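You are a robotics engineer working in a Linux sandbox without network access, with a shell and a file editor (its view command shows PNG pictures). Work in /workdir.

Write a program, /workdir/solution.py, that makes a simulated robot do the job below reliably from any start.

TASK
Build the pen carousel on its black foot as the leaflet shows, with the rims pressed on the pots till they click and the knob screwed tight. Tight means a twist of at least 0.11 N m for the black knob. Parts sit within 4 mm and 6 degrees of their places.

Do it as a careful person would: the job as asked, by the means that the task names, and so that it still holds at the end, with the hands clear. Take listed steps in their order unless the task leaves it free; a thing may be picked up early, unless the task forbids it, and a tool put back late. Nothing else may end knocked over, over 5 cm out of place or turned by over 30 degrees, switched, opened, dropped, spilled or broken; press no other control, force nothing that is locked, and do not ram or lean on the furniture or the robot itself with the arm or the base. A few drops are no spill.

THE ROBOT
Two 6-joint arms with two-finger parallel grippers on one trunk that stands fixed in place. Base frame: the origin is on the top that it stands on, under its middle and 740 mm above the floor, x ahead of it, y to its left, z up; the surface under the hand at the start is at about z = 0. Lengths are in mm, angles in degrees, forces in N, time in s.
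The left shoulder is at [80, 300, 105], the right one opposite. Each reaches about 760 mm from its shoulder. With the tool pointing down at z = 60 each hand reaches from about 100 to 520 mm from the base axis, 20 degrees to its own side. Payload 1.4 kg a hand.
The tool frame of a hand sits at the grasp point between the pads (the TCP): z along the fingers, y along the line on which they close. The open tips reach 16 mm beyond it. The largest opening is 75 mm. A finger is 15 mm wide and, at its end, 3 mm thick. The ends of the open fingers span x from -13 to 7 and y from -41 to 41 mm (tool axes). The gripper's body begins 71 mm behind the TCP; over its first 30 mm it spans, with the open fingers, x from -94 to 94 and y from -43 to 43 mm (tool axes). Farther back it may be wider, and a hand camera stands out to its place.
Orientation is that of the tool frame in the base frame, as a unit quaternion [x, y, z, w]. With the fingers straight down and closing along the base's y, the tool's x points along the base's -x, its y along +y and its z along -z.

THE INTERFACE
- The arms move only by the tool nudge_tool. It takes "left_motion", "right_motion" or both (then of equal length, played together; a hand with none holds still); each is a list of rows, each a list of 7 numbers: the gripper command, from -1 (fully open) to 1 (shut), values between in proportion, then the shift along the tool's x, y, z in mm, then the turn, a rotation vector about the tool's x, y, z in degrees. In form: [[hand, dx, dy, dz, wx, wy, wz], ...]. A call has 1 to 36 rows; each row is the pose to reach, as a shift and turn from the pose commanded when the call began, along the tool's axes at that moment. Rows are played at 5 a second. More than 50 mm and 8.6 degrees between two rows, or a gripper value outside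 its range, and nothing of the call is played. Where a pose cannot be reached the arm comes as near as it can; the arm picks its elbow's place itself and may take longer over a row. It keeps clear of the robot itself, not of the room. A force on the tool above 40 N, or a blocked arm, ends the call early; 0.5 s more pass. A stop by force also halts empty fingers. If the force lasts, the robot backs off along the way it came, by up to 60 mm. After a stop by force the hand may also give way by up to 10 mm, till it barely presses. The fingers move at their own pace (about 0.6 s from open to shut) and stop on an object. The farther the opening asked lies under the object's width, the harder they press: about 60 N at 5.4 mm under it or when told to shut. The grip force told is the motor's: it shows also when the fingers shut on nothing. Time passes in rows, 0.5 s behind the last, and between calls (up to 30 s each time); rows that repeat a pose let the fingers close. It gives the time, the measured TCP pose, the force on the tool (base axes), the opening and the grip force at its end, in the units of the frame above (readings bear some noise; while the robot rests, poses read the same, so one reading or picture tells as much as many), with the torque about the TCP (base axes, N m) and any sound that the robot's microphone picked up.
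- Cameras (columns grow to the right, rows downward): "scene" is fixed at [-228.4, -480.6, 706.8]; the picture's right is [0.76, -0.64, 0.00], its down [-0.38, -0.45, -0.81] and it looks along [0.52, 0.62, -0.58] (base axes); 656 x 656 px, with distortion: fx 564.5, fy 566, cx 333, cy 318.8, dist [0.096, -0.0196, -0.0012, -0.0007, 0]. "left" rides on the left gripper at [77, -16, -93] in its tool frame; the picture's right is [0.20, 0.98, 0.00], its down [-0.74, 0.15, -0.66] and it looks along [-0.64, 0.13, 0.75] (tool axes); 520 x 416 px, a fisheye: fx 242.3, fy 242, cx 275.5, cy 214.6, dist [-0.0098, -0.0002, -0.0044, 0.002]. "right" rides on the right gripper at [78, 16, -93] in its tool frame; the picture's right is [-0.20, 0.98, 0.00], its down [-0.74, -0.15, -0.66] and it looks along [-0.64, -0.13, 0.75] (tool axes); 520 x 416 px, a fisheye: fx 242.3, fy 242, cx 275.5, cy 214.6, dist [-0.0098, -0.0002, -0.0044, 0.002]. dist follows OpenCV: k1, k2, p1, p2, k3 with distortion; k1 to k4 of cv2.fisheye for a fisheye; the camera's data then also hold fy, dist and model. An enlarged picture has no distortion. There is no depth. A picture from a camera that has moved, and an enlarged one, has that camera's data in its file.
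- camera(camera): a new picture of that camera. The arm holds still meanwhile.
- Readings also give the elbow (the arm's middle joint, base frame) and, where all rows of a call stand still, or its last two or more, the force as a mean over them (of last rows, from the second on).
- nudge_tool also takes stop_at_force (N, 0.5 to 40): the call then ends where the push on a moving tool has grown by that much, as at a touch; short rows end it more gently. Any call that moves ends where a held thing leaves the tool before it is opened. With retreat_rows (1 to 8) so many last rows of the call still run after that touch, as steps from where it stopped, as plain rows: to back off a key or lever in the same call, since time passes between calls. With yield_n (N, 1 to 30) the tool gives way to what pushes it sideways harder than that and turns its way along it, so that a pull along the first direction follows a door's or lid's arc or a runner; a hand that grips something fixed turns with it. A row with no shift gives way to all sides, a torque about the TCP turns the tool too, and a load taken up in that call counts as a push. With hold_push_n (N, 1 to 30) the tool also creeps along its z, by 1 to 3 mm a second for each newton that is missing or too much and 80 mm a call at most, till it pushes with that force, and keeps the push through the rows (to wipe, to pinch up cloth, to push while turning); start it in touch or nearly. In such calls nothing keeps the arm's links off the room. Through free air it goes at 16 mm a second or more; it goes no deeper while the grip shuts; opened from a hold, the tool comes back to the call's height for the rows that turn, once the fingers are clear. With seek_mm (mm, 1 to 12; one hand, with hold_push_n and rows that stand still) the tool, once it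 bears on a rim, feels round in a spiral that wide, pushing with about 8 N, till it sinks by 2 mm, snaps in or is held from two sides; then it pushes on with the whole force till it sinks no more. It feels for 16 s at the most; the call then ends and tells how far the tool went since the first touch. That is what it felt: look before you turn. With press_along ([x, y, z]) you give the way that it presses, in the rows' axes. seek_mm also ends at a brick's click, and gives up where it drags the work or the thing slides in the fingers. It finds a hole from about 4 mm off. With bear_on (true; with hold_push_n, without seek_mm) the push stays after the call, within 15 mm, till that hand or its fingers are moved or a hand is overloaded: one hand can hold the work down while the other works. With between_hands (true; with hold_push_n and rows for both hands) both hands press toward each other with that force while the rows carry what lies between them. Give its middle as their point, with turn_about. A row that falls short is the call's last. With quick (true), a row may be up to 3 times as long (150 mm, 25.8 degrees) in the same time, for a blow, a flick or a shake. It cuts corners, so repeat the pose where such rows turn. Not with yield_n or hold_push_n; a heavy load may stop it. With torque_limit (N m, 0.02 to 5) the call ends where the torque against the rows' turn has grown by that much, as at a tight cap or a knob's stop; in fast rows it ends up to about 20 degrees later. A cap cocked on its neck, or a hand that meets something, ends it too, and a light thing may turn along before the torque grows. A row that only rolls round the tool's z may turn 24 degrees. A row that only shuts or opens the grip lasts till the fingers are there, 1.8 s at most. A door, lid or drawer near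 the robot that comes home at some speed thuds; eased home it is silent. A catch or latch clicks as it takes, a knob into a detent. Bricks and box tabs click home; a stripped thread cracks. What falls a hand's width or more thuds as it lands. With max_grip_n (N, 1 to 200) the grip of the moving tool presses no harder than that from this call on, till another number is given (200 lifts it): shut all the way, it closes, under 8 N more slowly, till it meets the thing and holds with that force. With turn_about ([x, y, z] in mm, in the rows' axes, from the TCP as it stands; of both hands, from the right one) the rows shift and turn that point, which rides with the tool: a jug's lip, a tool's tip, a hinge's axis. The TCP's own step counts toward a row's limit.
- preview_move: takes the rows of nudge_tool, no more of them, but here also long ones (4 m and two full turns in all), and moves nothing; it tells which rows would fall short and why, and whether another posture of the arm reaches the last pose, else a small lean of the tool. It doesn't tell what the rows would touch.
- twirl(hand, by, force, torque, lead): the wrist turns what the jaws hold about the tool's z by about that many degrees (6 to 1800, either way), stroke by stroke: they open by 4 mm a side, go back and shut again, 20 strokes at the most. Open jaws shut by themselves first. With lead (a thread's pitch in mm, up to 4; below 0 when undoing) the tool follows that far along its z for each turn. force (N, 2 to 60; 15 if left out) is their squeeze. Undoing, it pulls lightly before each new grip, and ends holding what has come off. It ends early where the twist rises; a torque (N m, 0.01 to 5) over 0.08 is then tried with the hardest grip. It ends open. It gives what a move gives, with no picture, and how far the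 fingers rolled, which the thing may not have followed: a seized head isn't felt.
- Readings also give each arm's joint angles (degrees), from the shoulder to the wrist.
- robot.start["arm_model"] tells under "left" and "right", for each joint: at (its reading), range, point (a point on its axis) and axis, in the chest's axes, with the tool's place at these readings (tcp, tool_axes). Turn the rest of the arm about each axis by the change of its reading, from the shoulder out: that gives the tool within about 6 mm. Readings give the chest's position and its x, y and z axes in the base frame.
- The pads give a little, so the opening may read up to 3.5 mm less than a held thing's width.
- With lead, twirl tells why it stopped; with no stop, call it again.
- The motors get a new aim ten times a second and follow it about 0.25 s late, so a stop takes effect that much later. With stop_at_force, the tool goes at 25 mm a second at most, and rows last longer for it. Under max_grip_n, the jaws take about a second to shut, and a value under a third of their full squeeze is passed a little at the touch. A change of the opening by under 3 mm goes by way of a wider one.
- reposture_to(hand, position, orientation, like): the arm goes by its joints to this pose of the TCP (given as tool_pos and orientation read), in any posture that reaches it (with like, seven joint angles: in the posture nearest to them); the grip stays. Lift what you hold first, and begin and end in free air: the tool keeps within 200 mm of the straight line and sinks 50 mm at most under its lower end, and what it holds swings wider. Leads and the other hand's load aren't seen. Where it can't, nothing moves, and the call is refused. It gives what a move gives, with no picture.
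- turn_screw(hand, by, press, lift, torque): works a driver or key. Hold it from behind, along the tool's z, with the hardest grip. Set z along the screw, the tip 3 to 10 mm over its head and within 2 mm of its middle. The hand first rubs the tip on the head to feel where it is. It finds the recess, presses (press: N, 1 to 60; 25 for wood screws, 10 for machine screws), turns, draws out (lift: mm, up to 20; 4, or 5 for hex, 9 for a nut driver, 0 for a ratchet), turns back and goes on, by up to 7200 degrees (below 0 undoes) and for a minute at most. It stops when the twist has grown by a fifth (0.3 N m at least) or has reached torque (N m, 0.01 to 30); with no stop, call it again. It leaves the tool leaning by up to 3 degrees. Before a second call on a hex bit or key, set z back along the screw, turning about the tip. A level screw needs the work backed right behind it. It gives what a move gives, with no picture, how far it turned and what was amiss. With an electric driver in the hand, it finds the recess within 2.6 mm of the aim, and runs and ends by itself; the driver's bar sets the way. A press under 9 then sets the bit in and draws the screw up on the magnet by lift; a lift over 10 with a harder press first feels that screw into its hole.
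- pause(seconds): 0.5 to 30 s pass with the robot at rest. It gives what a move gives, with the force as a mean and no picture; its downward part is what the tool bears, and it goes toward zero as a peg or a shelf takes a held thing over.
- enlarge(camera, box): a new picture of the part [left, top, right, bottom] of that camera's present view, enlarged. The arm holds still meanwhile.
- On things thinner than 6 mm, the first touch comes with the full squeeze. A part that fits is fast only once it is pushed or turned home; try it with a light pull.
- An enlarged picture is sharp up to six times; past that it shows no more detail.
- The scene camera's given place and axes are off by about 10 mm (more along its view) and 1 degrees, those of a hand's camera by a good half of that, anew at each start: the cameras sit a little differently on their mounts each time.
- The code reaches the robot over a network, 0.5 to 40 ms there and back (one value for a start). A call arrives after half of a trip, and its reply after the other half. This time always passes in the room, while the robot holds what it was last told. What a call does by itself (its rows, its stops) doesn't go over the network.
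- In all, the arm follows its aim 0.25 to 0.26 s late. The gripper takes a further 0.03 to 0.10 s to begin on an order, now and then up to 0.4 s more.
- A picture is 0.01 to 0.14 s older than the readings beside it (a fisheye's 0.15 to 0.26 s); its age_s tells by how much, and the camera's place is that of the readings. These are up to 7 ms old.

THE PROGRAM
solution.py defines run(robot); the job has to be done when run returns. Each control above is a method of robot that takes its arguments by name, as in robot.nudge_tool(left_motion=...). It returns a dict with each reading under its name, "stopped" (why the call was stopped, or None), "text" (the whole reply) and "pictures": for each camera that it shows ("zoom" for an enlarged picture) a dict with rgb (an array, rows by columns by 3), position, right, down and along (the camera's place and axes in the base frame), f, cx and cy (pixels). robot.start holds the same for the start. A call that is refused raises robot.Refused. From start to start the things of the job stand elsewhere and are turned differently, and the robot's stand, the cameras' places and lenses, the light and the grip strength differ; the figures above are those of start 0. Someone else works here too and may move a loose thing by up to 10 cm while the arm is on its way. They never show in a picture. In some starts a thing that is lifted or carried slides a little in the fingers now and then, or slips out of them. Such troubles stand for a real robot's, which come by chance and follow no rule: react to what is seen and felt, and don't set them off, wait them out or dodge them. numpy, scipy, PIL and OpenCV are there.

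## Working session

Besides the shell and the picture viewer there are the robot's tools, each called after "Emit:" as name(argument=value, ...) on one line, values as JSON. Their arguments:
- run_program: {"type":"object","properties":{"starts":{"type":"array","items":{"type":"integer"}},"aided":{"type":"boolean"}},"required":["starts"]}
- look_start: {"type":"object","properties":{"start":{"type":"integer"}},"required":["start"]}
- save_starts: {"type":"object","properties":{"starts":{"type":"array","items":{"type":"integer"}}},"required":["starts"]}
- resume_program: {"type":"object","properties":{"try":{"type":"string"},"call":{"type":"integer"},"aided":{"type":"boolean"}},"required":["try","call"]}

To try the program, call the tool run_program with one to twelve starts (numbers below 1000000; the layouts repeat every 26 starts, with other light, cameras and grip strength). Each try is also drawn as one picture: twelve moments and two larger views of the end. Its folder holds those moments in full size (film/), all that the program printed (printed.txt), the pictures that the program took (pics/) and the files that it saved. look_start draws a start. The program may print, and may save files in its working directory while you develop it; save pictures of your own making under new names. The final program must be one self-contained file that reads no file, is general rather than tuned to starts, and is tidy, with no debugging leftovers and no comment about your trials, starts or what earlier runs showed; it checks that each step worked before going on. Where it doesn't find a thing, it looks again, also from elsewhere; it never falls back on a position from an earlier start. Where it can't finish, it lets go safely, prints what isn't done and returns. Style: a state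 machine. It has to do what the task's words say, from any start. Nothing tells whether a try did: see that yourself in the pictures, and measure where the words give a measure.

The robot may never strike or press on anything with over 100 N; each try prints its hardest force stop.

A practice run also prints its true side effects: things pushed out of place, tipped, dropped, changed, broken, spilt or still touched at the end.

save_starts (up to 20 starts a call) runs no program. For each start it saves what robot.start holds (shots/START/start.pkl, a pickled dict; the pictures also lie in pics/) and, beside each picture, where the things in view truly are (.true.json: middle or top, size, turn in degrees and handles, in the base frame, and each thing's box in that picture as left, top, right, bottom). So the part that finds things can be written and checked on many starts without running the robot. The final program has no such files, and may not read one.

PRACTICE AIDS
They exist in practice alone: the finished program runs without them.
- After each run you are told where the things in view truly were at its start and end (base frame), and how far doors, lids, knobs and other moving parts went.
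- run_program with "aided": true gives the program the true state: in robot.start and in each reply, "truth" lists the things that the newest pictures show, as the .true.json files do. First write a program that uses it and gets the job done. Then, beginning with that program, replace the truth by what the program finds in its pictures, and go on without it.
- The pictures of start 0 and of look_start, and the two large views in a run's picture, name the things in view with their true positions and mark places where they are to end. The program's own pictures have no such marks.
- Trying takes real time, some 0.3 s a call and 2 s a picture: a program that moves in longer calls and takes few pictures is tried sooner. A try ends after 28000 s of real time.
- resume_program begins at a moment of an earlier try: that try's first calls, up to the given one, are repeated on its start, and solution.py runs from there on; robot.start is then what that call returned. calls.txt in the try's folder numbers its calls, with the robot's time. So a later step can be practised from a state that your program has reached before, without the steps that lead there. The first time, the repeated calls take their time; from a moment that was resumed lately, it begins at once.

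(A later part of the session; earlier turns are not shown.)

```bash
cd /workdir && cat src/40_vision.py
```

```text
# ---------------------------------------------------------------------------------------------
# Pictures
# ---------------------------------------------------------------------------------------------

def ramp(value, zero, one):
    return np.clip((value - zero) / (one - zero), 0, 1)


def sample(image, pixels):
    pixels = pixels.astype(np.float32)
    return cv2.remap(image, pixels[..., 0], pixels[..., 1], cv2.INTER_LINEAR)


class Lens:
    """Where points, given in the camera's axes, show in its picture."""

    def __init__(self, picture):
        self.focal = np.array([picture["f"], picture.get("fy", picture["f"])])
        self.centre = np.array([picture["cx"], picture["cy"]])
        self.dist, self.fisheye = picture.get("dist"), picture.get("model") == "fisheye"
        self.size = np.array(picture["rgb"].shape[1::-1])

    def project(self, points):
        x, y, z, k = points[..., 0], points[..., 1], points[..., 2], self.dist
        if self.fisheye:
            radius = np.hypot(x, y) + 1e-9
            angle = np.arctan2(radius, z)
            t = angle * angle
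            scale = angle * (1 + t * (k[0] + t * (k[1] + t * (k[2] + t * k[3])))) / radius
            u, v = x * scale, y * scale
        else:
            u, v = x / np.maximum(z, 1), y / np.maximum(z, 1)
            if self.dist is not None:
                t = np.minimum(u * u + v * v, 1.5)
                scale = 1 + t * (k[0] + t * (k[1] + t * k[4]))
                u, v = (u * scale + 2 * k[2] * u * v + k[3] * (t + 2 * u * u),
                        v * scale + 2 * k[3] * u * v + k[2] * (t + 2 * v * v))
        return np.stack([u, v], -1) * self.focal + self.centre

    def shows(self, points, border=4):
        pixels = self.project(points)
        ahead = points[..., 2] > 0.48 * norm(points, axis=-1)
        return ahead & (pixels > border).all(-1) & (pixels < self.size - 1 - border).all(-1)


def picture_pose(picture):
    left, _, right = np.linalg.svd(np.c_[picture["right"], picture["down"], picture["along"]])
    return make_pose(picture["position"], left @ right)


def colour_cast(picture):
    """The colour that grey has in a wide picture, most of which is grey table and wall."""
    pixels = cv2.blur(picture["rgb"].astype(np.float32), (5, 5))[::3, ::3].reshape(-1, 3)
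    pixels = pixels[pixels.sum(1) >= np.percentile(pixels.sum(1), 45)] + 1
    tints = pixels / pixels.mean(1, keepdims=True)
    cast = np.median(tints, 0)
    for width in (0.04, 0.03, 0.02, 0.02):
        cast = np.average(tints, 0, np.exp(-((tints - cast) ** 2).sum(1) / width ** 2) + 1e-12)
    return cast.astype(np.float32)


@dataclass
class Match:
    """A fitted outline: its twist from the expected pose, what that tells, and how well it fits."""

    twist: np.ndarray
    information: np.ndarray
    pull: np.ndarray
    support: float
    surprise: float
    colour: float = 1.0

    @property
    def quality(self):
        return self.support * min(1.0, self.colour / 0.8)

    @property
    def merit(self):
        return self.quality - 0.012 * self.surprise


class View:
    """One picture, with the means to fit an outline to it."""

    def __init__(self, picture, camera):
        self.camera, self.lens = camera, Lens(picture)
        self.image = picture["rgb"].astype(np.float32) / camera.cast
        self.image *= 140 / max(float(np.percentile(self.image[::4, ::4].max(2), 80)), 30.0)
        self.cache = {}
        self.gradient = self._gradient(cv2.GaussianBlur(self.image, (0, 0), 0.7 if self.lens.fisheye else 0.9))
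        self.faint = max(1.5, 2.2 * float(np.percentile(norm(self.gradient[::4, ::4], axis=2), 40)))

    @staticmethod
    def _gradient(image):
        return np.dstack([cv2.Sobel(image, -1, 1, 0), cv2.Sobel(image, -1, 0, 1)]) / 8

    def _shrunk(self, level):
        if level not in self.cache:
            self.cache[level] = (cv2.pyrDown(self._shrunk(level - 1)) if level
                                 else cv2.GaussianBlur(self.image, (0, 0), 0.7))
        return self.cache[level]

    def edge_map(self, level):
        """The direction of the edges, as the cosine and sine of twice its angle; small where there are none."""
        if ("edges", level) not in self.cache:
            gx, gy = np.split(self._gradient(self._shrunk(level)), 2, axis=2)
            xx, yy, xy = (gx * gx).sum(2), (gy * gy).sum(2), (gx * gy).sum(2)
            strongest = cv2.dilate(xx + yy, np.ones((3, 3), np.uint8))
            directions = np.dstack([xx - yy, 2 * xy]) / (strongest + 40)[..., None]
            self.cache["edges", level] = cv2.GaussianBlur(directions, (0, 0), 0.8)
        return self.cache["edges", level]

    def colour_map(self, colour, level=0):
        """How well each pixel agrees with a colour, from 0 to 1."""
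        if (colour, level) not in self.cache:
            red, green, blue = cv2.split(self._shrunk(level))
            light = (red + green + blue) / 3
            warm, yellow = (red - green) / (light + 6), (green - blue) / (light + 6)
            tint = np.hypot(red - green, green - blue) / (light + 25)
            factors = {
                "blue": lambda: ramp(yellow, -0.15, -0.3) * ramp(warm, -0.05, -0.15),
                "red": lambda: ramp(warm - yellow, 0.3, 0.6) * ramp(warm, 0.3, 0.5),
                "brass": lambda: ramp(yellow, 0.3, 0.48) * ramp(warm, 0.05, 0.14),
                "wood": lambda: ramp(warm, 0.14, 0.22) * ramp(yellow, 0.12, 0.2) * ramp(yellow, 0.7, 0.55),
                "beige": lambda: ramp(yellow, 0.05, 0.11) * ramp(yellow, 0.5, 0.38) * ramp(warm, 0.28, 0.19),
                "black": lambda: ramp(light, 75, 50) * ramp(tint, 0.3, 0.18),
                "silver": lambda: ramp(light, 15, 35) * ramp(tint, 0.35, 0.15),
            }
            self.cache[colour, level] = factors[colour]()
        return self.cache[colour, level]

    def _trace(self, pose, outline):
        """The outline's pixels and its normals there."""
        pixels = self.lens.project(transform(pose, outline.points))
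        along = unit(self.lens.project(transform(pose, outline.points + 0.05 * outline.tangents)) - pixels)
        return pixels, along[:, ::-1] * [-1, 1]

    def _flow(self, pose, points):
        """How each point's pixel moves with the twist of the pose: points by 2 by 6."""
        local = transform(pose, points)
        pixels = self.lens.project(local)
        shift = np.stack([(self.lens.project(local + 0.05 * axis) - pixels) / 0.05 for axis in pose[:3, :3].T], 2)
        return np.concatenate([shift, np.cross(points[:, None], shift) * RAD], 2)

    def guesses(self, pose, spread, outline, skin=None, colour=None, count=2):
        """Searches three sigmas round a pose. Gives the best twists with their scores, and the step in pixels."""
        outline = outline.only(np.unique(np.linspace(0, len(outline.points) - 1, 110).astype(int)))
        pixels, normals = self._trace(pose, outline)
        root = np.linalg.cholesky(spread + 1e-8 * np.eye(6))
        _, sizes, modes = np.linalg.svd(self._flow(pose, outline.points).reshape(-1, 6) @ root, full_matrices=False)
        reach = 3.2 * sizes / math.sqrt(len(pixels))
        step = max(1.4, float(np.sqrt(np.linalg.eigvalsh(np.cov(pixels.T))[0])) / 14)
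        while np.prod(2 * np.round(reach / step) + 1) > 5000:
            step *= 1.1
        axes = [np.arange(-round(r / step), round(r / step) + 1) for r in reach]
        nodes = np.stack(np.meshgrid(*axes), -1).reshape(-1, 6)
        sigmas = nodes * step * 3.2 / np.maximum(reach, 1e-9)
        near = norm(np.maximum(abs(nodes) - 0.5, 0) * step / np.maximum(reach, 1e-9), axis=1) < 1.15
        nodes, twists = nodes[near], sigmas[near] @ modes @ root.T
        turns = pose[:3, :3] @ Rotation.from_rotvec(twists[:, 3:], degrees=True).as_matrix()
        places = transform(pose, twists[:, :3])[:, None]
        level = max(0, round(math.log2(step / 1.4)))

        def gather(image, points):
            return sample(image, self.lens.project(points @ turns.transpose(0, 2, 1) + places) / 2 ** level)

        doubled = np.stack([normals[:, 0] ** 2 - normals[:, 1] ** 2, 2 * normals[:, 0] * normals[:, 1]], 1)
        scores = (gather(self.edge_map(level), outline.points) * doubled).sum(2).mean(1)
        if colour:
            scores *= gather(self.colour_map(colour, level), skin[::len(skin) // 40 + 1]).mean(1)
        found = []
        while len(found) < count and scores.max() > 0.08:
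            best = scores.argmax()
            found.append((twists[best], float(scores[best])))
            scores[norm(nodes - nodes[best], axis=1) < 2.9] = 0
        return found, step

    def _edges(self, pixels, normals, reach):
        """The distance along each normal to the likeliest edge, and whether there is one."""
        offsets = np.arange(-math.ceil(reach) - 1, math.ceil(reach) + 2)
        where = pixels[:, None] + offsets[:, None] * normals[:, None]
        if "gradient" not in self.cache:
            self.cache["gradient"] = [np.ascontiguousarray(half) for half in np.split(self.gradient, 2, axis=2)]
        gx, gy = (sample(half, where) for half in self.cache["gradient"])
        nx, ny = normals.T[:, :, None, None]
        across, along = norm(gx * nx + gy * ny, axis=2), norm(gx * ny - gy * nx, axis=2)[:, 1:-1]
        before, here, after = across[:, :-2], across[:, 1:-1], across[:, 2:]
        peak = (here >= before) & (here > after) & (here > self.faint) & (here > 1.6 * along)
        exact = offsets[1:-1] + np.where(peak, 0.5 * (before - after) / np.minimum(before - 2 * here + after, -1e-6), 0)
        merit = peak * np.sqrt(here) * np.exp(-(exact / reach) ** 2)
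        best = np.arange(len(pixels)), merit.argmax(1)
        return exact[best], peak[best]

    def fit(self, pose, spread, outline_at, twist, reach):
        """Pulls an outline onto the picture's edges, starting from a twist.

        Each curve may look a little wider or higher than its model, and the whole a little larger.
        """
        prior = np.linalg.inv(spread + 1e-6 * np.eye(6))
        outline = outline_at(pose @ twist_pose(twist))
        if len(outline.points) < 14:
            return None
        pixel = float(np.median(norm(transform(pose, outline.points), axis=1))) / self.lens.focal[0]
        noise = 0.45 + 0.07 / pixel
        curves, member = np.unique(outline.curve, return_inverse=True)
        member = np.eye(len(curves))[member]
        slack = np.r_[[0.08 + 0.2 * pixel] * len(curves), [0.15 + 0.1 * pixel] * len(curves), 0.3, 0.3, 0.6]
        for width in np.geomspace(max(reach, 3 * noise), 3 * noise, 4):
            now = pose @ twist_pose(twist)
            pixels, normals = self._trace(now, outline)
            gap, found = self._edges(pixels, normals, width)
            slope = (self._flow(now, outline.points) * normals[..., None]).sum(1)
            wider = (slope[:, :3] * outline.outward).sum(1)
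            larger = ((pixels - pixels.mean(0)) * normals).sum(1) / norm(pixels.std(0))
            slope = np.hstack([slope[:, :3] @ twist_pose(twist)[:3, :3].T, slope[:, 3:],
                               member * wider[:, None], member * slope[:, 2:3], normals, larger[:, None]])
            goal, miss = gap + slope[:, :6] @ twist, gap
            for scale in (1.0, 0.7, 0.5, 0.5):
                weight = found / (1 + (miss / (scale * width)) ** 2) ** 2 / (width / 3) ** 2
                matrix, vector = slope.T @ (slope * weight[:, None]), slope.T @ (weight * goal)
                matrix[6:, 6:] += np.diag(slack ** -2.0)
                others = np.linalg.solve(matrix[6:, 6:], np.c_[matrix[6:, :6], vector[6:]])
                information = matrix[:6, :6] - matrix[:6, 6:] @ others[:, :6]
                pull = vector[:6] - matrix[:6, 6:] @ others[:, 6]
                twist = np.linalg.solve(information + prior, pull)
                extra = others[:, 6] - others[:, :6] @ twist
                miss = goal - slope @ np.r_[twist, extra]
        support = float(np.mean(found & (abs(miss) < 1.7 * noise)))
        strain = float(((extra / slack) ** 2).sum())
        return Match(twist, information, pull, support * float(ramp(strain, 200, 25)), float(twist @ prior @ twist))
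```

```bash
cd /workdir && cat src/50_world.py
```

```text
# ---------------------------------------------------------------------------------------------
# What is where
# ---------------------------------------------------------------------------------------------

class Thing:
    """A part. Its pose is kept relative to what carries it: a hand, another part or (None) the table."""

    def __init__(self, kind, belief):
        self.kind, self.belief, self.slot = kind, belief, belief.slot()
        self.last_seen = None
        self.forget()

    @property
    def known(self):
        return self.offset is not None

    @property
    def seen_twice(self):
        """Whether it has been seen from two sides, which a drawing of it would not pass."""
        return any(side @ self.seen_from[0] < math.cos(15 * RAD) for side in self.seen_from)

    @property
    def confirmed(self):
        return self.seen_closely and self.seen_twice

    @property
    def held(self):
        return isinstance(self.carrier, Arm)

    def put(self, offset, sigma, carrier=None):
        self.offset, self.carrier = offset, carrier
        self.belief.reset(self.slot, sigma)

    def lay(self, place, rotation, distance, settle=0.0):
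        """Puts it at rest on the table, within about a distance of a place."""
        pose = self.kind.at_rest(place, rotation)
        settle = max(settle, 2.0 if lies(pose) else 0.15)
        self.put(pose, 0)
        self.belief.cov[self.slot, self.slot] = self.kind.doubt(pose, [distance, distance, settle, settle, settle, 5])

    def lose(self):
        self.last_seen = make_pose(self.middle, self.pose[:3, :3])
        self.forget()

    def forget(self):
        self.carrier = self.offset = None
        self.built_in = self.seen_closely = False
        self.seen_from, self.way_up_evidence = [], 0.0

    def loosen(self, sigma):
        self.belief.loosen(self.slot, sigma)

    def may_have_moved(self, distance):
        """Allows for a nudge on the table; a part that has fallen may also have settled."""
        settle = distance * (self.last_seen is not None)
        sigma = [distance, distance, settle / 2, settle, settle, distance]
        self.belief.cov[self.slot, self.slot] += self.kind.doubt(self.pose, sigma)

    def may_have_slid(self, amount=1.0):
        """Allows for sliding between the pads, and for turning about the line that joins them."""
        self.offset = self.offset @ twist_pose(self.belief.mean[self.slot])
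        self.belief.mean[self.slot] = 0
        self.belief.loosen(self.slot, amount * np.array([2, 0.2, 2, 0.6, 4, 0.6]), shifted(self.offset, -PAD))
        self.loosen([0, 0, 0, 0, 0, 3 * amount * (self.kind is TURNTABLE)])

    def frame(self):
        own = Frame(self.offset) @ self.belief.frame(self.slot)
        return self.carrier.frame() @ own if self.carrier else own

    @property
    def pose(self):
        own = self.offset @ twist_pose(self.belief.mean[self.slot])
        return self.carrier.pose @ own if self.carrier else own

    @property
    def position(self):
        return self.pose[:3, 3]

    @property
    def middle(self):
        return transform(self.pose, self.kind.middle)

    def corners(self):
        span = (-self.kind.radius, self.kind.radius)
        return transform(self.pose, box_corners(span, span, (0, self.kind.height)) * [0.8, 0.8, 1])


class Camera:
    """A camera, fixed in the room or riding on an arm."""

    def __init__(self, robot, name, belief, arm=None):
        picture = robot.start["pictures"].get(name) or robot.camera(camera=name)["pictures"][name]
        self.robot, self.name, self.belief, self.arm = robot, name, belief, arm
        self.lens, self.cast = Lens(picture), colour_cast(picture)
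        self.mount = inverse(arm.read_pose()) @ picture_pose(picture) if arm else picture_pose(picture)
        self.slot = belief.slot([4.5, 4.5, 8, 0.4, 0.4, 0.4] if arm else [8, 8, 15, 0.7, 0.7, 0.7])

    def on_mount(self):
        return Frame(self.mount) @ self.belief.frame(self.slot)

    def frame(self):
        return self.arm.frame() @ self.on_mount() if self.arm else self.on_mount()

    def wide(self):
        return View(self.robot.camera(camera=self.name)["pictures"][self.name], self)

    def enlarged(self, middle, size):
        size = int(np.clip(size, self.lens.size.max() / 6, self.lens.size.min()))
        left, top = (int(v) for v in np.clip(middle - size / 2, 0, self.lens.size - size))
        reply = self.robot.enlarge(camera=self.name, box=[left, top, left + size, top + size])
        return View(reply["pictures"]["zoom"], self)

    def close_up(self, points, margin=8):
        """An enlarged picture that shows these points, and at least 90 mm of the scene."""
        points = transform(inverse(self.frame().pose), points)
        pixels = np.clip(self.lens.project(points), 0, self.lens.size)
        least = 90 * self.lens.focal[0] / norm(points.mean(0))
        return self.enlarged((pixels.min(0) + pixels.max(0)) / 2, max(np.ptp(pixels, axis=0).max() + 2 * margin, least))


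class World:
    """The arms, cameras and parts, and how pictures correct what is believed of them."""

    GOOD_FIT, CLEAR_FIT = 0.5, 0.7

    def __init__(self, robot):
        self.belief = Belief()
        self.heard = ""
        self.failed_grasps = []
        self.arms = []
        self.arms += [Arm(robot, name, self) for name in ("left", "right")]
        self.scene = Camera(robot, "scene", self.belief)
        self.cameras = [self.scene] + [arm.camera for arm in self.arms]
        kinds = [FOOT, RING, TURNTABLE, POT, POT, POT, RIM, RIM, RIM, SLEEVE, DISH, COLLAR, KNOB]
        self.things = [Thing(kind, self.belief) for kind in kinds]
        self.foot, self.turntable = self.all(FOOT)[0], self.all(TURNTABLE)[0]
        self.posts, self.ground, self.fence = [], None, None
        self.sides = np.array([-425.0, 425.0])
        self.draw_fence()

    def other(self, arm):
        return self.arms[arm is self.arms[0]]

    def draw_fence(self):
        """Notes where there is sure to be no wall: over the ground that the robot and the parts take up."""
        def ring(columns):
            return [(x + radius * math.cos(angle), y + radius * math.sin(angle))
                    for x, y, radius, _ in columns for angle in np.arange(8) * math.pi / 4]

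        for thing in self.known():
            if thing.confirmed and not self.foot.built_in:
                self.sides = np.sort([*self.sides, thing.position[1] - 95, thing.position[1] + 95])[[0, -1]]
            if thing.confirmed and not thing.carrier:
                self.posts += ring(thing.kind.columns(thing.pose))
        stands = ring((x, arm.base[1], 60, 0) for arm in self.arms for x in (60, 260))
        self.ground = ConvexHull(self.posts or stands).equations
        self.fence = ConvexHull(self.posts + stands).equations
        for arm in self.arms:
            arm.choose_home()

    def all(self, kind):
        return [thing for thing in self.things if thing.kind is kind]

    def known(self):
        return [thing for thing in self.things if thing.known]

    def standing(self):
        """The loose parts that stand upright."""
        return [thing for thing in self.known() if not thing.built_in and not thing.held and lean(thing.pose) < 45]

    def layout(self):
        """The pose of each part that is known and not in a hand."""
        return {thing: thing.pose for thing in self.known() if not thing.held}

    def screen(self, camera, but=None):
        """A function that tells which points the arms and the known parts hide from a camera."""
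        eye = camera.frame().pose[:3, 3]
        parts = [(kind, inverse(thing.pose), transform(thing.pose, UP * kind.height / 2))
                 for thing in self.known() if thing is not but
                 for kind in [thing.kind] + [POST_BLUR] * (thing is self.foot)]
        hands = [(inverse(arm.pose), arm.opening, 0.7 if arm is camera.arm else 2.0) for arm in self.arms]
        balls = np.vstack([arm.shadow_balls(with_camera=arm is not camera.arm) for arm in self.arms] + [MAST_BALLS])

        def passes_within(points, centres, radii):
            ray = points - eye
            share = np.clip((centres - eye) @ ray.T / (ray ** 2).sum(1), 0, 1)
            return norm(eye + share[..., None] * ray - centres[:, None], axis=2) < radii[:, None]

        def hidden(points):
            result = passes_within(points, balls[:, :3], balls[:, 3]).any(0)
            for back, opening, margin in hands:
                result |= gripper_hides(transform(back, points), transform(back, eye), opening, margin)
            for kind, back, middle in parts:
                if passes_within(points, middle[None], np.hypot([kind.radius], kind.height / 2)).any():
                    result |= kind.hides(transform(back, points), transform(back, eye))
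            return result

        return hidden

    def match(self, view, kind, pose, spread, hidden, least=0.3, guesses=2, promise=0.0, tinged=False, trust=0.0):
        """Looks for a part near a pose, given in the camera's axes.

        A `tinged` one mirrors another's colour, and `trust` makes up for colour that is lost in glare.
        Gives the share of its outline that would show there, and the best fit or None.
        """
        camera = view.camera.frame().pose
        pixel = norm(transform(pose, UP * kind.height / 2)) / view.lens.focal[0]

        def showing(at, points):
            chosen = view.lens.shows(transform(at, points))
            if chosen.any():
                chosen[chosen] = ~hidden(transform(camera @ at, points[chosen]))
            return chosen

        def whole_outline(at):
            return kind.outline(inverse(at)[:3, 3], max(2.5 * pixel, kind.radius / 16))

        def outline_at(at):
            outline = whole_outline(at)
            return outline.only(showing(at, outline.points))

        def skin_at(at):
            skin = kind.facing(inverse(at)[:3, 3])
            return skin[showing(at, skin)]

        if kind.radius < 4 * pixel or not view.lens.shows(transform(pose, [0 * UP, kind.height * UP]), -200).any():
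            return 0.0, None
        outline = whole_outline(pose)
        chosen = showing(pose, outline.points)
        seen = float(chosen.mean())
        if seen < least or chosen.sum() < 14:
            return 0.0, None
        skin = skin_at(pose)
        colour = kind.colour if len(skin) > 5 and not tinged else None
        found, step = view.guesses(pose, spread, outline.only(chosen), skin, colour, guesses)
        starts = [(twist, 1.6 * step) for twist, score in found if score > max(promise, 0.7 * found[0][1])]
        if not promise and not (step < 2 and any(not twist.any() for twist, _ in starts)):
            starts.append((np.zeros(6), min(1.6 * step, 3 + 0.7 / pixel)))
        matches = list(filter(None, (view.fit(pose, spread, outline_at, *start) for start in starts)))
        for match in matches:
            at = pose @ twist_pose(match.twist)
            pixels = view.lens.project(transform(at, skin_at(at)))
            if len(pixels) > 5:
                match.colour = float(sample(view.colour_map(kind.colour), pixels[None]).mean()) + trust
        return seen, max(matches, key=lambda match: match.merit, default=None)

    def track(self, view, thing):
        """Measures a known part in a picture: True if it is there, False if not, None if it doesn't show."""
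        camera = view.camera.frame()
        frame = camera.inverse() @ thing.frame()
        spread = 1.5 * self.belief.spread(frame) + np.diag([0.3, 0.3, 0.3, 0.2, 0.2, 0.0]) ** 2
        tinged = thing.kind is COLLAR and any(dish.built_in and norm(dish.position - thing.position) < 40
                                              for dish in self.all(DISH))
        seen, match = self.match(view, thing.kind, frame.pose, spread, self.screen(view.camera, thing),
                                 tinged=tinged, trust=0.6 * (tinged or thing.seen_twice))
        found = match is not None and match.quality > self.GOOD_FIT and match.surprise < 25
        if match and match.quality > self.CLEAR_FIT and not found and not thing.carrier:
            thing.may_have_moved(3)
            found = True
        trace("track", self, view, thing, frame, seen, match, found)
        if found:
            self.belief.update(frame, match.information, match.pull)
            thing.seen_from.append(unit(camera.pose[:3, 3] - thing.position))
            thing.seen_closely |= view.lens.dist is None
            return True
        return False if seen > 0.55 else None

    def track_all(self, view, but=None):
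        """Measures every known part, those first that cannot be mistaken for another."""
        order = [TURNTABLE, DISH, RING, FOOT, COLLAR, POT, RIM, KNOB, SLEEVE]
        things = sorted(self.known(), key=lambda thing: order.index(thing.kind))
        return {thing: self.track(view, thing) for thing in things if thing is not but}

    def exposure(self, camera, thing):
        """The share of a part's outline that a camera can see."""
        eye = camera.frame().pose
        points = transform(thing.pose, thing.kind.outline(transform(inverse(thing.pose), eye[:3, 3]), 5).points)
        return float(np.mean(camera.lens.shows(transform(inverse(eye), points)) & ~self.screen(camera, thing)(points)))

    def close_ups(self, thing):
        """Close-ups of a part by each camera that can see it, the best placed first."""
        for exposure, _, camera in sorted(((self.exposure(c, thing), c.name, c) for c in self.cameras), reverse=True):
            if exposure > 0.3:
                yield camera.close_up(thing.corners(), 15)

    def close_looks(self, thing):
        for view in self.close_ups(thing):
            found = self.track(view, thing)
            if found is False and not thing.carrier:
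                thing.may_have_moved(4)
                found = self.track(view, thing)
            yield found

    def turned_over(self, thing):
        """Whether a part that was lost once turns out to be the other way up; if so, that is noted."""
        kind, lead = thing.kind, thing.way_up_evidence / 2
        if thing.last_seen is None or kind in (*TUBES, FOOT, TURNTABLE):
            return False
        over = make_pose(2 * kind.middle, rot_x(180))
        for view in self.close_ups(thing):
            pose, hidden = inverse(view.camera.frame().pose) @ thing.pose, self.screen(view.camera, thing)
            for sign, turn in ((1, np.eye(4)), (-1, over)):
                _, match = self.match(view, kind, pose @ turn, kind.doubt(thing.pose @ turn, [3, 3, 2, 2, 2, 2]), hidden)
                lead += sign * (match.support + 0.015 * (thing.pose @ turn)[2, 2] if match else 0)
                trace("flip", kind.name, view.camera.name, sign, round(lean(thing.pose @ turn)), match and int(100 * match.support))
        thing.way_up_evidence = abs(lead)
        if lead < 0:
            thing.lay(thing.middle, (thing.pose @ over)[:3, :3], 3)
        return lead < 0

    def inspect(self, thing):
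        """Takes close-ups of a part until one shows it. Answers like track."""
        answer = None
        for result in self.close_looks(thing):
            if result:
                return True
            answer = answer if result is None else False
        return answer

    def find_fingers(self, arm):
        """Measures where the camera sits on the hand by the outline of the open fingers."""
        outline = finger_outline(arm.opening)
        view = arm.camera.close_up(transform(arm.pose, outline.points), margin=20)
        frame = arm.camera.on_mount().inverse()

        def outline_at(at):
            return outline.only(view.lens.shows(transform(at, outline.points)))

        for width in (1, 2, 4):
            spread = width * self.belief.spread(frame) + 0.01 * np.eye(6)
            starts, step = view.guesses(frame.pose, spread, outline, count=6)
            matches = [view.fit(frame.pose, spread, outline_at, twist, 1.6 * step) for twist, _ in starts]
            match = max(filter(None, matches), key=lambda match: match.support, default=None)
            trace("fingers", arm, match)
            if match and match.support > 0.8:
                self.belief.update(frame, match.information, match.pull)
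                return True
        return False

    def candidates(self, view, thing, spots):
        """Where a picture may show a missing part near these spots: (quality, pose in the camera's axes)."""
        camera, kind, fallen = view.camera.frame().pose, thing.kind, thing.last_seen is not None
        back, hidden = inverse(camera), self.screen(view.camera)
        middles = transform(back, spots + kind.middle)
        pixels, scales = view.lens.project(middles), view.lens.focal[0] / norm(middles, axis=1)
        telltale = view.colour_map("black" if kind is SLEEVE else kind.colour)
        least = 25 * (not fallen) if kind is SLEEVE else 0.45 * kind.radius ** 2
        found = []
        for index in np.flatnonzero(view.lens.shows(middles, -20)):
            reach = (SPOT_STEP * 0.7 + kind.radius) * scales[index]
            (left, top), (right, bottom) = np.maximum([pixels[index] - reach, pixels[index] + reach], 0).astype(int)
            if telltale[top:bottom, left:right].sum() < least * scales[index] ** 2:
                continue
            for rotation in kind.attitudes(thing.last_seen):
                pose = kind.at_rest(spots[index], rotation)
                spread = kind.doubt(pose, [SPOT_STEP / 4.6, SPOT_STEP / 4.6, 0.5, 0.5, 0.5, 10])
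                _, match = self.match(view, kind, back @ pose, spread, lambda points: np.zeros(len(points), bool), promise=0.2)
                if match is None or match.quality < 0.25:
                    continue
                pose = pose @ twist_pose(match.twist)
                ray = transform(inverse(pose), camera[:3, 3]) * 0.02
                spread = kind.doubt(pose, [1.5, 1.5, 0.5, 1 + 5 * fallen, 1 + 5 * fallen, 3])
                spread[:3, :3] += np.outer(ray, ray)
                seen, match = self.match(view, kind, back @ pose, spread, hidden, least=0.4, guesses=1)
                if match and match.quality * (0.75 + 0.25 * seen) > self.GOOD_FIT:
                    found.append((match.quality * (0.75 + 0.25 * seen), back @ pose @ twist_pose(match.twist)))
        return found

    def adopt(self, thing, view, pose):
        """Takes a candidate, with its pose in the camera's axes, for a missing part. Tells whether it holds up."""
        camera, kind, fallen = view.camera.frame(), thing.kind, thing.last_seen is not None
        eye, middle = camera.pose[:3, 3], transform(camera.pose @ pose, kind.middle)
        rotation = (camera.pose @ pose)[:3, :3]
        height = transform(kind.at_rest(middle, rotation), kind.middle)[2]
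        place = eye + (middle - eye) * (eye[2] - height) / max(eye[2] - middle[2], 1)
        for settle in (0, 7) if fallen else (0,):
            thing.lay(place, rotation, 20, settle)
            frame = camera.inverse() @ thing.frame() @ Frame(make_pose(kind.middle))
            ray = np.r_[unit(inverse(frame.pose)[:3, 3]), 0, 0, 0]
            self.belief.update(frame, (np.diag([1, 1, 1, 0, 0, 0]) - np.outer(ray, ray)) / 2, np.zeros(6))
            if self.track(view, thing):
                return True
        return False


SPOT_STEP = 50.0
MAST_BALLS = np.array([(0, 0, z, 24) for z in range(60, 900, 25)] + [(0, 0, 25, 50)], float)
```

```bash
cd /workdir && cat src/60_arm.py
```

```text
# ---------------------------------------------------------------------------------------------
# Moving an arm
# ---------------------------------------------------------------------------------------------

class Setback(Exception):
    """Something did not go as planned."""


class Arm:
    """An arm: where its hand truly is, and how to bring it to a true pose in spite of friction."""

    WOBBLE = np.array([0.1, 0.12, 0.12, 0.2, 0.2, 0.2])
    STIFFNESS = np.array([1.4, 1.4, 1.4, 0.17, 0.17, 0.17])
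    TWIST_PER_DEGREE = 0.17
    LEAD_PER_LOAD = np.outer([-0.09, 0.145], [0, 1, 0, 0, 0, 0])

    def __init__(self, robot, name, world):
        self.robot, self.name, self.world = robot, name, world
        self.side = 1 if name == "left" else -1
        self.base = arm_base(self.side)
        belief = self.belief = world.belief
        self.base_slot = belief.slot([3, 3, 3, 0.8, 0.8, 0.3])
        self.offset_slot = belief.slot([1.2, 1.5, 1.5, 2.2, 2.2, 2.2])
        self.sag_slot = belief.slot([0, 0.15, 0.25, 1.2, 1.2, 0])
        self.play_slot = belief.slot(0.1, [-0.22, -0.03, -0.03, -0.08, -0.2, -0.2])
        self.scale_slot = belief.slot(0.6)
        self.wobble_slot = belief.slot(self.WOBBLE)
        self.joint_slots = slice(self.offset_slot.start, self.wobble_slot.stop)
        self.joints = self.home = None
        self.read(robot.start)
        self.command = self.joints.copy()
        self.lead = np.array([[-0.55, -0.7, -1.3, -1.0, -0.9, -0.7], [0.55, 0.05, 0.9, 0.95, 0.9, 0.75]])
        self.asked_opening = self.opening
        self.in_step = False
        self.direction, self.slack = np.zeros(6), np.zeros(6)
        self.camera = Camera(robot, name, belief, self)

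    def read(self, reply):
        joints = np.delete(np.array(reply[self.name + "_joint angles"], float), 2)
        miss = reply[self.name + "_tool_pos"] - self.base - arm_chain(joints, self.side)[0][:3, 3]
        slope = arm_jacobian(joints, self.side)[:3]
        joints += slope.T @ np.linalg.solve(slope @ slope.T + 8 * np.eye(3), miss)
        if self.joints is not None and norm(joints - self.joints) > 0.3:
            self.belief.reset(self.wobble_slot, self.WOBBLE, keep=0.98 * math.exp(-norm(joints - self.joints) / 80))
        self.joints = joints
        self.opening = float(reply[self.name + "_grip_width"])
        self.force = np.array(reply[self.name + "_contact_force"], float)
        self.torque = np.array(reply[self.name + "_ft_torque"], float)

    def read_pose(self):
        return shifted(arm_chain(self.joints, self.side)[0], self.base)

    def _error_terms(self, joints, slack):
        """What each joint's error grows with: nothing, its load, the motor's pull, its angle, and chance."""
        return np.array([np.ones(6), gravity_load(joints, self.side) - [0, 5, 4, 0.6, 0, 0], slack,
                         (joints - [20, 10, 100, 40, 90, 0]) * RAD, np.ones(6)])

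    def _error(self, joints, slack):
        return (self._error_terms(joints, slack) * self.belief.mean[self.joint_slots].reshape(-1, 6)).sum(0)

    def _stand(self):
        return shifted(twist_pose(self.belief.mean[self.base_slot]), self.base)

    def true_joints(self):
        return self.joints + self._error(self.joints, self.slack)

    @property
    def pose(self):
        return self._stand() @ arm_chain(self.true_joints(), self.side)[0]

    def pose_at(self, joints):
        return self._stand() @ arm_chain(joints + self._error(joints, np.zeros(6)), self.side)[0]

    def frame(self):
        joints = self.true_joints()
        hand = Frame(arm_chain(joints, self.side)[0])
        slope = np.kron(np.eye(2), hand.pose[:3, :3].T) @ arm_jacobian(joints, self.side)
        terms = self._error_terms(self.joints, self.slack)
        hand.slope[:, self.joint_slots] = np.hstack([slope * term for term in terms])
        return Frame(make_pose(self.base)) @ self.belief.frame(self.base_slot) @ hand

    def solve(self, pose, margin=2.0, slack=0.0):
        """The joint readings at which the hand truly has this pose, or None if there are none."""
        true = arm_joints(inverse(self._stand()) @ pose, self.side)
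        if true is None:
            return None
        joints = true - self._error(true - self.belief.mean[self.offset_slot], slack + np.zeros(6))
        return joints if (joints > JOINT_LOW + margin).all() and (joints < JOINT_HIGH - margin).all() else None

    def links(self, joints):
        """Balls that cover the links at these joint readings."""
        _, points, axes = arm_chain(joints + self.belief.mean[self.offset_slot], self.side)
        return link_balls(points + self.base, axes, self.side)

    def choose_home(self):
        """Chooses a pose out of the way and off the walls, from which the hand's camera still sees the foot."""
        foot, (low, high) = self.world.foot, self.world.sides
        best = heading(foot.position - self.base) + 35 * self.side if foot.known else 0
        for bearing in np.linspace(best, 0, 10):
            self.home = stance_pose(self, np.r_[bearing, HOME[1:]])
            _, y, _, radius = self.bulk(self.home).T
            if (y - radius).min() > low + 15 and (y + radius).max() < high - 15:
                break

    def bulk(self, pose):
        """Balls that roughly cover the whole arm with its hand at a pose."""
        hand = np.c_[transform(pose, [(-35, 0, -60), (60, 0, -105)]), (90, 50)]
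        return np.vstack([self.links(self.solve(pose, -20)), hand])

    def shadow_balls(self, with_camera):
        """The balls that can hide something from a camera, the fingers and palm left out."""
        hand = hand_balls(self.opening, self.side)[-15:None if with_camera else -10] + [0, 0, 0, 2]
        hand[:, :3] = transform(self.pose, hand[:, :3])
        return np.vstack([hand, self.links(self.joints) + [0, 0, 0, 6], [(*self.base[:2], 40, 50)]])

    def _take(self, reply):
        for arm in self.world.arms:
            arm.read(reply)
        self.world.heard += str(reply.get("heard") or "")
        trace("reply", self, reply)
        return reply

    def synchronise(self):
        """Gives the arm an absolute command, so that the relative ones that follow are known exactly."""
        joints = np.clip(self.joints, JOINT_LOW + 1, JOINT_HIGH - 1)
        pose = shifted(arm_chain(joints, self.side)[0], self.base)
        try:
            self._take(self.robot.reposture_to(hand=self.name, position=pose[:3, 3].tolist(),
                                               orientation=Rotation.from_matrix(pose[:3, :3]).as_quat().tolist(),
                                               like=np.insert(joints, 2, 0).tolist()))
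        except self.robot.Refused:
            return
        self.command, self.in_step = joints, True

    def _rows(self, commands):
        back = inverse(arm_chain(self.command, self.side)[0])
        grip = float(np.clip(1 - 2 * self.asked_opening / FULL_OPENING, -1, 1))
        return [[grip, *pose_twist(back @ arm_chain(joints, self.side)[0]).tolist()] for joints in commands]

    def send(self, commands, **options):
        """Plays joint commands, one for each row. Tells whether all were played."""
        commands = np.clip(commands, JOINT_LOW - [0, 0, 6, 0, 0, 0], JOINT_HIGH)
        steps = []
        for start, end in zip([self.command, *commands], commands):
            twist = pose_twist(inverse(arm_chain(start, self.side)[0]) @ arm_chain(end, self.side)[0])
            steps += list(np.linspace(start, end, int(max(norm(twist[:3]) / 46, norm(twist[3:]) / 8.2)) + 2)[1:])
        for first in range(0, len(steps), 36):
            batch = steps[first:first + 36]
            reply = self._take(self.robot.nudge_tool(**{self.name + "_motion": self._rows(batch)}, **options))
            self.command = batch[-1]
            if reply["stopped"] or "out of reach" in reply["text"]:
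                self.command, self.in_step = self.joints.copy(), False
                self.synchronise()
                return False
        return True

    def leads(self, joints):
        """How far a command must lie under (first row) or over each joint's angle to move it against friction."""
        return self.lead + self.LEAD_PER_LOAD * gravity_load(joints, self.side)

    def _commands(self, path):
        """The commands that take the joints through these readings, leading each by its friction."""
        commands, command, last = [], self.command, self.joints
        self.direction = np.zeros(6)
        for joints in path:
            moves = abs(joints - last) > np.where((joints - last) * self.direction > 0, 0, 0.09)
            self.direction = np.where(moves, np.sign(joints - last), self.direction)
            self.slack = np.clip(self.slack + moves * (joints - last) / 0.22, -1, 1)
            last = np.where(moves, joints, last)
            command = np.where(moves, joints + np.where(self.direction < 0, *self.leads(joints)), command)
            commands.append(command)
        return commands

    def follow(self, path, free=True, rest=2, **options):
        """Moves through joint readings, then eases the motors so that friction holds the joints still.

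        In free air a joint that has moved trails its command by just its friction, which is learnt from that.
        """
        before, commands = self.joints, self._commands(path)
        eased = path[-1] + self.leads(path[-1]).mean(0)
        played = self.send(commands + [commands[-1]] * rest + [eased], **options)
        if free and played:
            short = np.clip(path[-1] - self.joints, -1, 1) * (np.ptp([before, *path], axis=0) > 0.3)
            self.lead += short * (0.2 + 0.12 * self.direction * [[-1], [1]])
        return played

    def joint_path(self, poses, speed):
        """Joint readings, one for each row, that take the hand along true poses at `speed` mm a row."""
        way, last, slack = [self.joints], self.solve(self.pose, -9), self.slack
        for pose in poses:
            joints = self.solve(pose, 0.5)
            if joints is None:
                raise Setback(f"the {self.name} arm cannot reach so far")
            slack = np.where(abs(joints - last) > 0.09, np.sign(joints - last), slack)
            last = np.where((joints - last) * slack > 0, joints, last)
            way.append(joints - self.belief.mean[self.play_slot] * slack)
        way = np.array(way)
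        hands = [arm_chain(joints, self.side)[0] for joints in way]
        twists = np.array([pose_twist(inverse(a) @ b) for a, b in zip(hands, hands[1:])])
        lengths = np.max([norm(twists[:, :3], axis=1), 5 * norm(twists[:, 3:], axis=1),
                          3.5 * abs(np.diff(way, axis=0)).max(1)], 0)
        marks = np.r_[0, np.cumsum(lengths + 1e-6)]
        count = math.ceil(marks[-1] / speed) + 2
        pace = np.minimum(np.minimum(np.arange(1, count + 1) / 2, (np.arange(count, 0, -1) - 0.6) / 2.8), 1)
        stops = np.cumsum(pace) / pace.sum() * marks[-1]
        return np.stack([np.interp(stops, marks, column) for column in way.T], 1)

    def glide(self, poses, speed, **options):
        return self.follow(self.joint_path(poses, speed), **options)

    def straight(self, pose, speed, **options):
        return self.glide(stance_line(self, pose_stance(self, self.pose), pose_stance(self, pose), 5), speed, **options)

    def rise(self, height, speed=12):
        """Goes straight up, as far as that is within reach."""
        poses = [shifted(self.pose, step * UP) for step in np.linspace(0, height, int(height / 5) + 2)[1:]]
        poses = list(itertools.takewhile(lambda pose: self.solve(pose, 0.5) is not None, poses))
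        if poses:
            self.glide(poses, speed, free=False)

    def travel(self, pose):
        """Goes to a pose by a free way."""
        load = self.load
        legs = Planner(self.world, self, max(self.opening, self.asked_opening), self.world.layout(), load=load).way(pose)
        trace("travel", self.name, pose_stance(self, pose), legs and [len(leg) for leg in legs])
        if legs is None:
            raise Setback(f"the {self.name} arm has no free way")
        if not self.in_step:
            self.synchronise()
        for leg in legs:
            played = self.glide(leg, 28 if load else 38)
            self.check_grip()
            if norm(self.miss(leg[-1])) > (20 if played else 8):
                raise Setback(f"the {self.name} arm was held up on its way")

    def go_home(self):
        if norm(self.miss(self.home)) > 20:
            self.travel(self.home)

    @property
    def load(self):
        return next((thing for thing in self.world.things if thing.carrier is self), None)

    def grips(self, kind):
        return -9 < self.opening - kind.width < 3

    def check_grip(self):
        if self.load and not self.grips(self.load.kind):
            raise Setback(f"the {self.load.kind.name} has slipped out of the fingers")

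    def miss(self, pose, point=PAD):
        """From where a point of the hand (tool axes) is to where this pose would put it."""
        return transform(pose, point) - transform(self.pose, point)

    def settle(self, pose, point=PAD, within=0.7, height_within=2.0, tries=4):
        """Brings a point of the hand to its place, the last bit with the wrist alone. Gives the level miss."""
        for _ in range(tries):
            miss, turn = self.miss(pose, point), norm(pose_twist(inverse(self.pose) @ pose)[3:])
            trace("settle", _, miss, round(turn, 1))
            if norm(miss[:2]) > 3.5 or abs(miss[2]) > height_within or turn > 1 + within:
                self.glide([pose], 8)
            elif norm(miss[:2]) > within:
                step = np.zeros(6)
                step[3:5] = np.linalg.lstsq(self._slope(point)[:2, 3:5], miss[:2], rcond=0.2)[0]
                self.follow([self.joints + share * step for share in (0.6, 0.9)])
            else:
                break
        trace("settled", self.miss(pose, point))
        return norm(self.miss(pose, point)[:2])

    def _slope(self, point):
        """How a point of the hand moves with each joint, in mm for a degree."""
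        slope = arm_jacobian(self.true_joints(), self.side)
        return slope[:3] + np.cross(slope[3:].T, self.pose[:3, :3] @ point).T * RAD

    def push(self, joints, force, point):
        """Strains the soft joints from these readings so that a point of the hand pushes with a force."""
        strain = force @ self._slope(point) / RAD / 1000 / self.STIFFNESS
        leads = self.leads(joints)
        lead = np.where([0, 1, 1, 0, 0, 0], np.where(strain < 0, *leads), leads.mean(0))
        self.send([self.command + share * (joints + lead + strain - self.command) for share in (0.3, 0.6, 0.85, 1)])

    def wiggle(self):
        """Presses lightly to all sides in turn with the wrist, so that what the hand holds finds its way in."""
        spiral = [rot_z(45 * index)[:2, 0] * (1.3 + 0.06 * index) for index in range(22)]
        self.send([self.command + np.r_[0, 0, 0, side, 0] for side in spiral] + [self.command])

    def relax(self):
        self.send(np.linspace(self.command, self.joints + self.leads(self.joints).mean(0), 4)[1:])

    def set_opening(self, opening):
        self.asked_opening = min(opening, FULL_OPENING)
        return self.send([self.command] * 3)

    def shut(self, squeeze):
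        self.asked_opening = 0.0
        return self.send([self.command] * 5, max_grip_n=squeeze)
```

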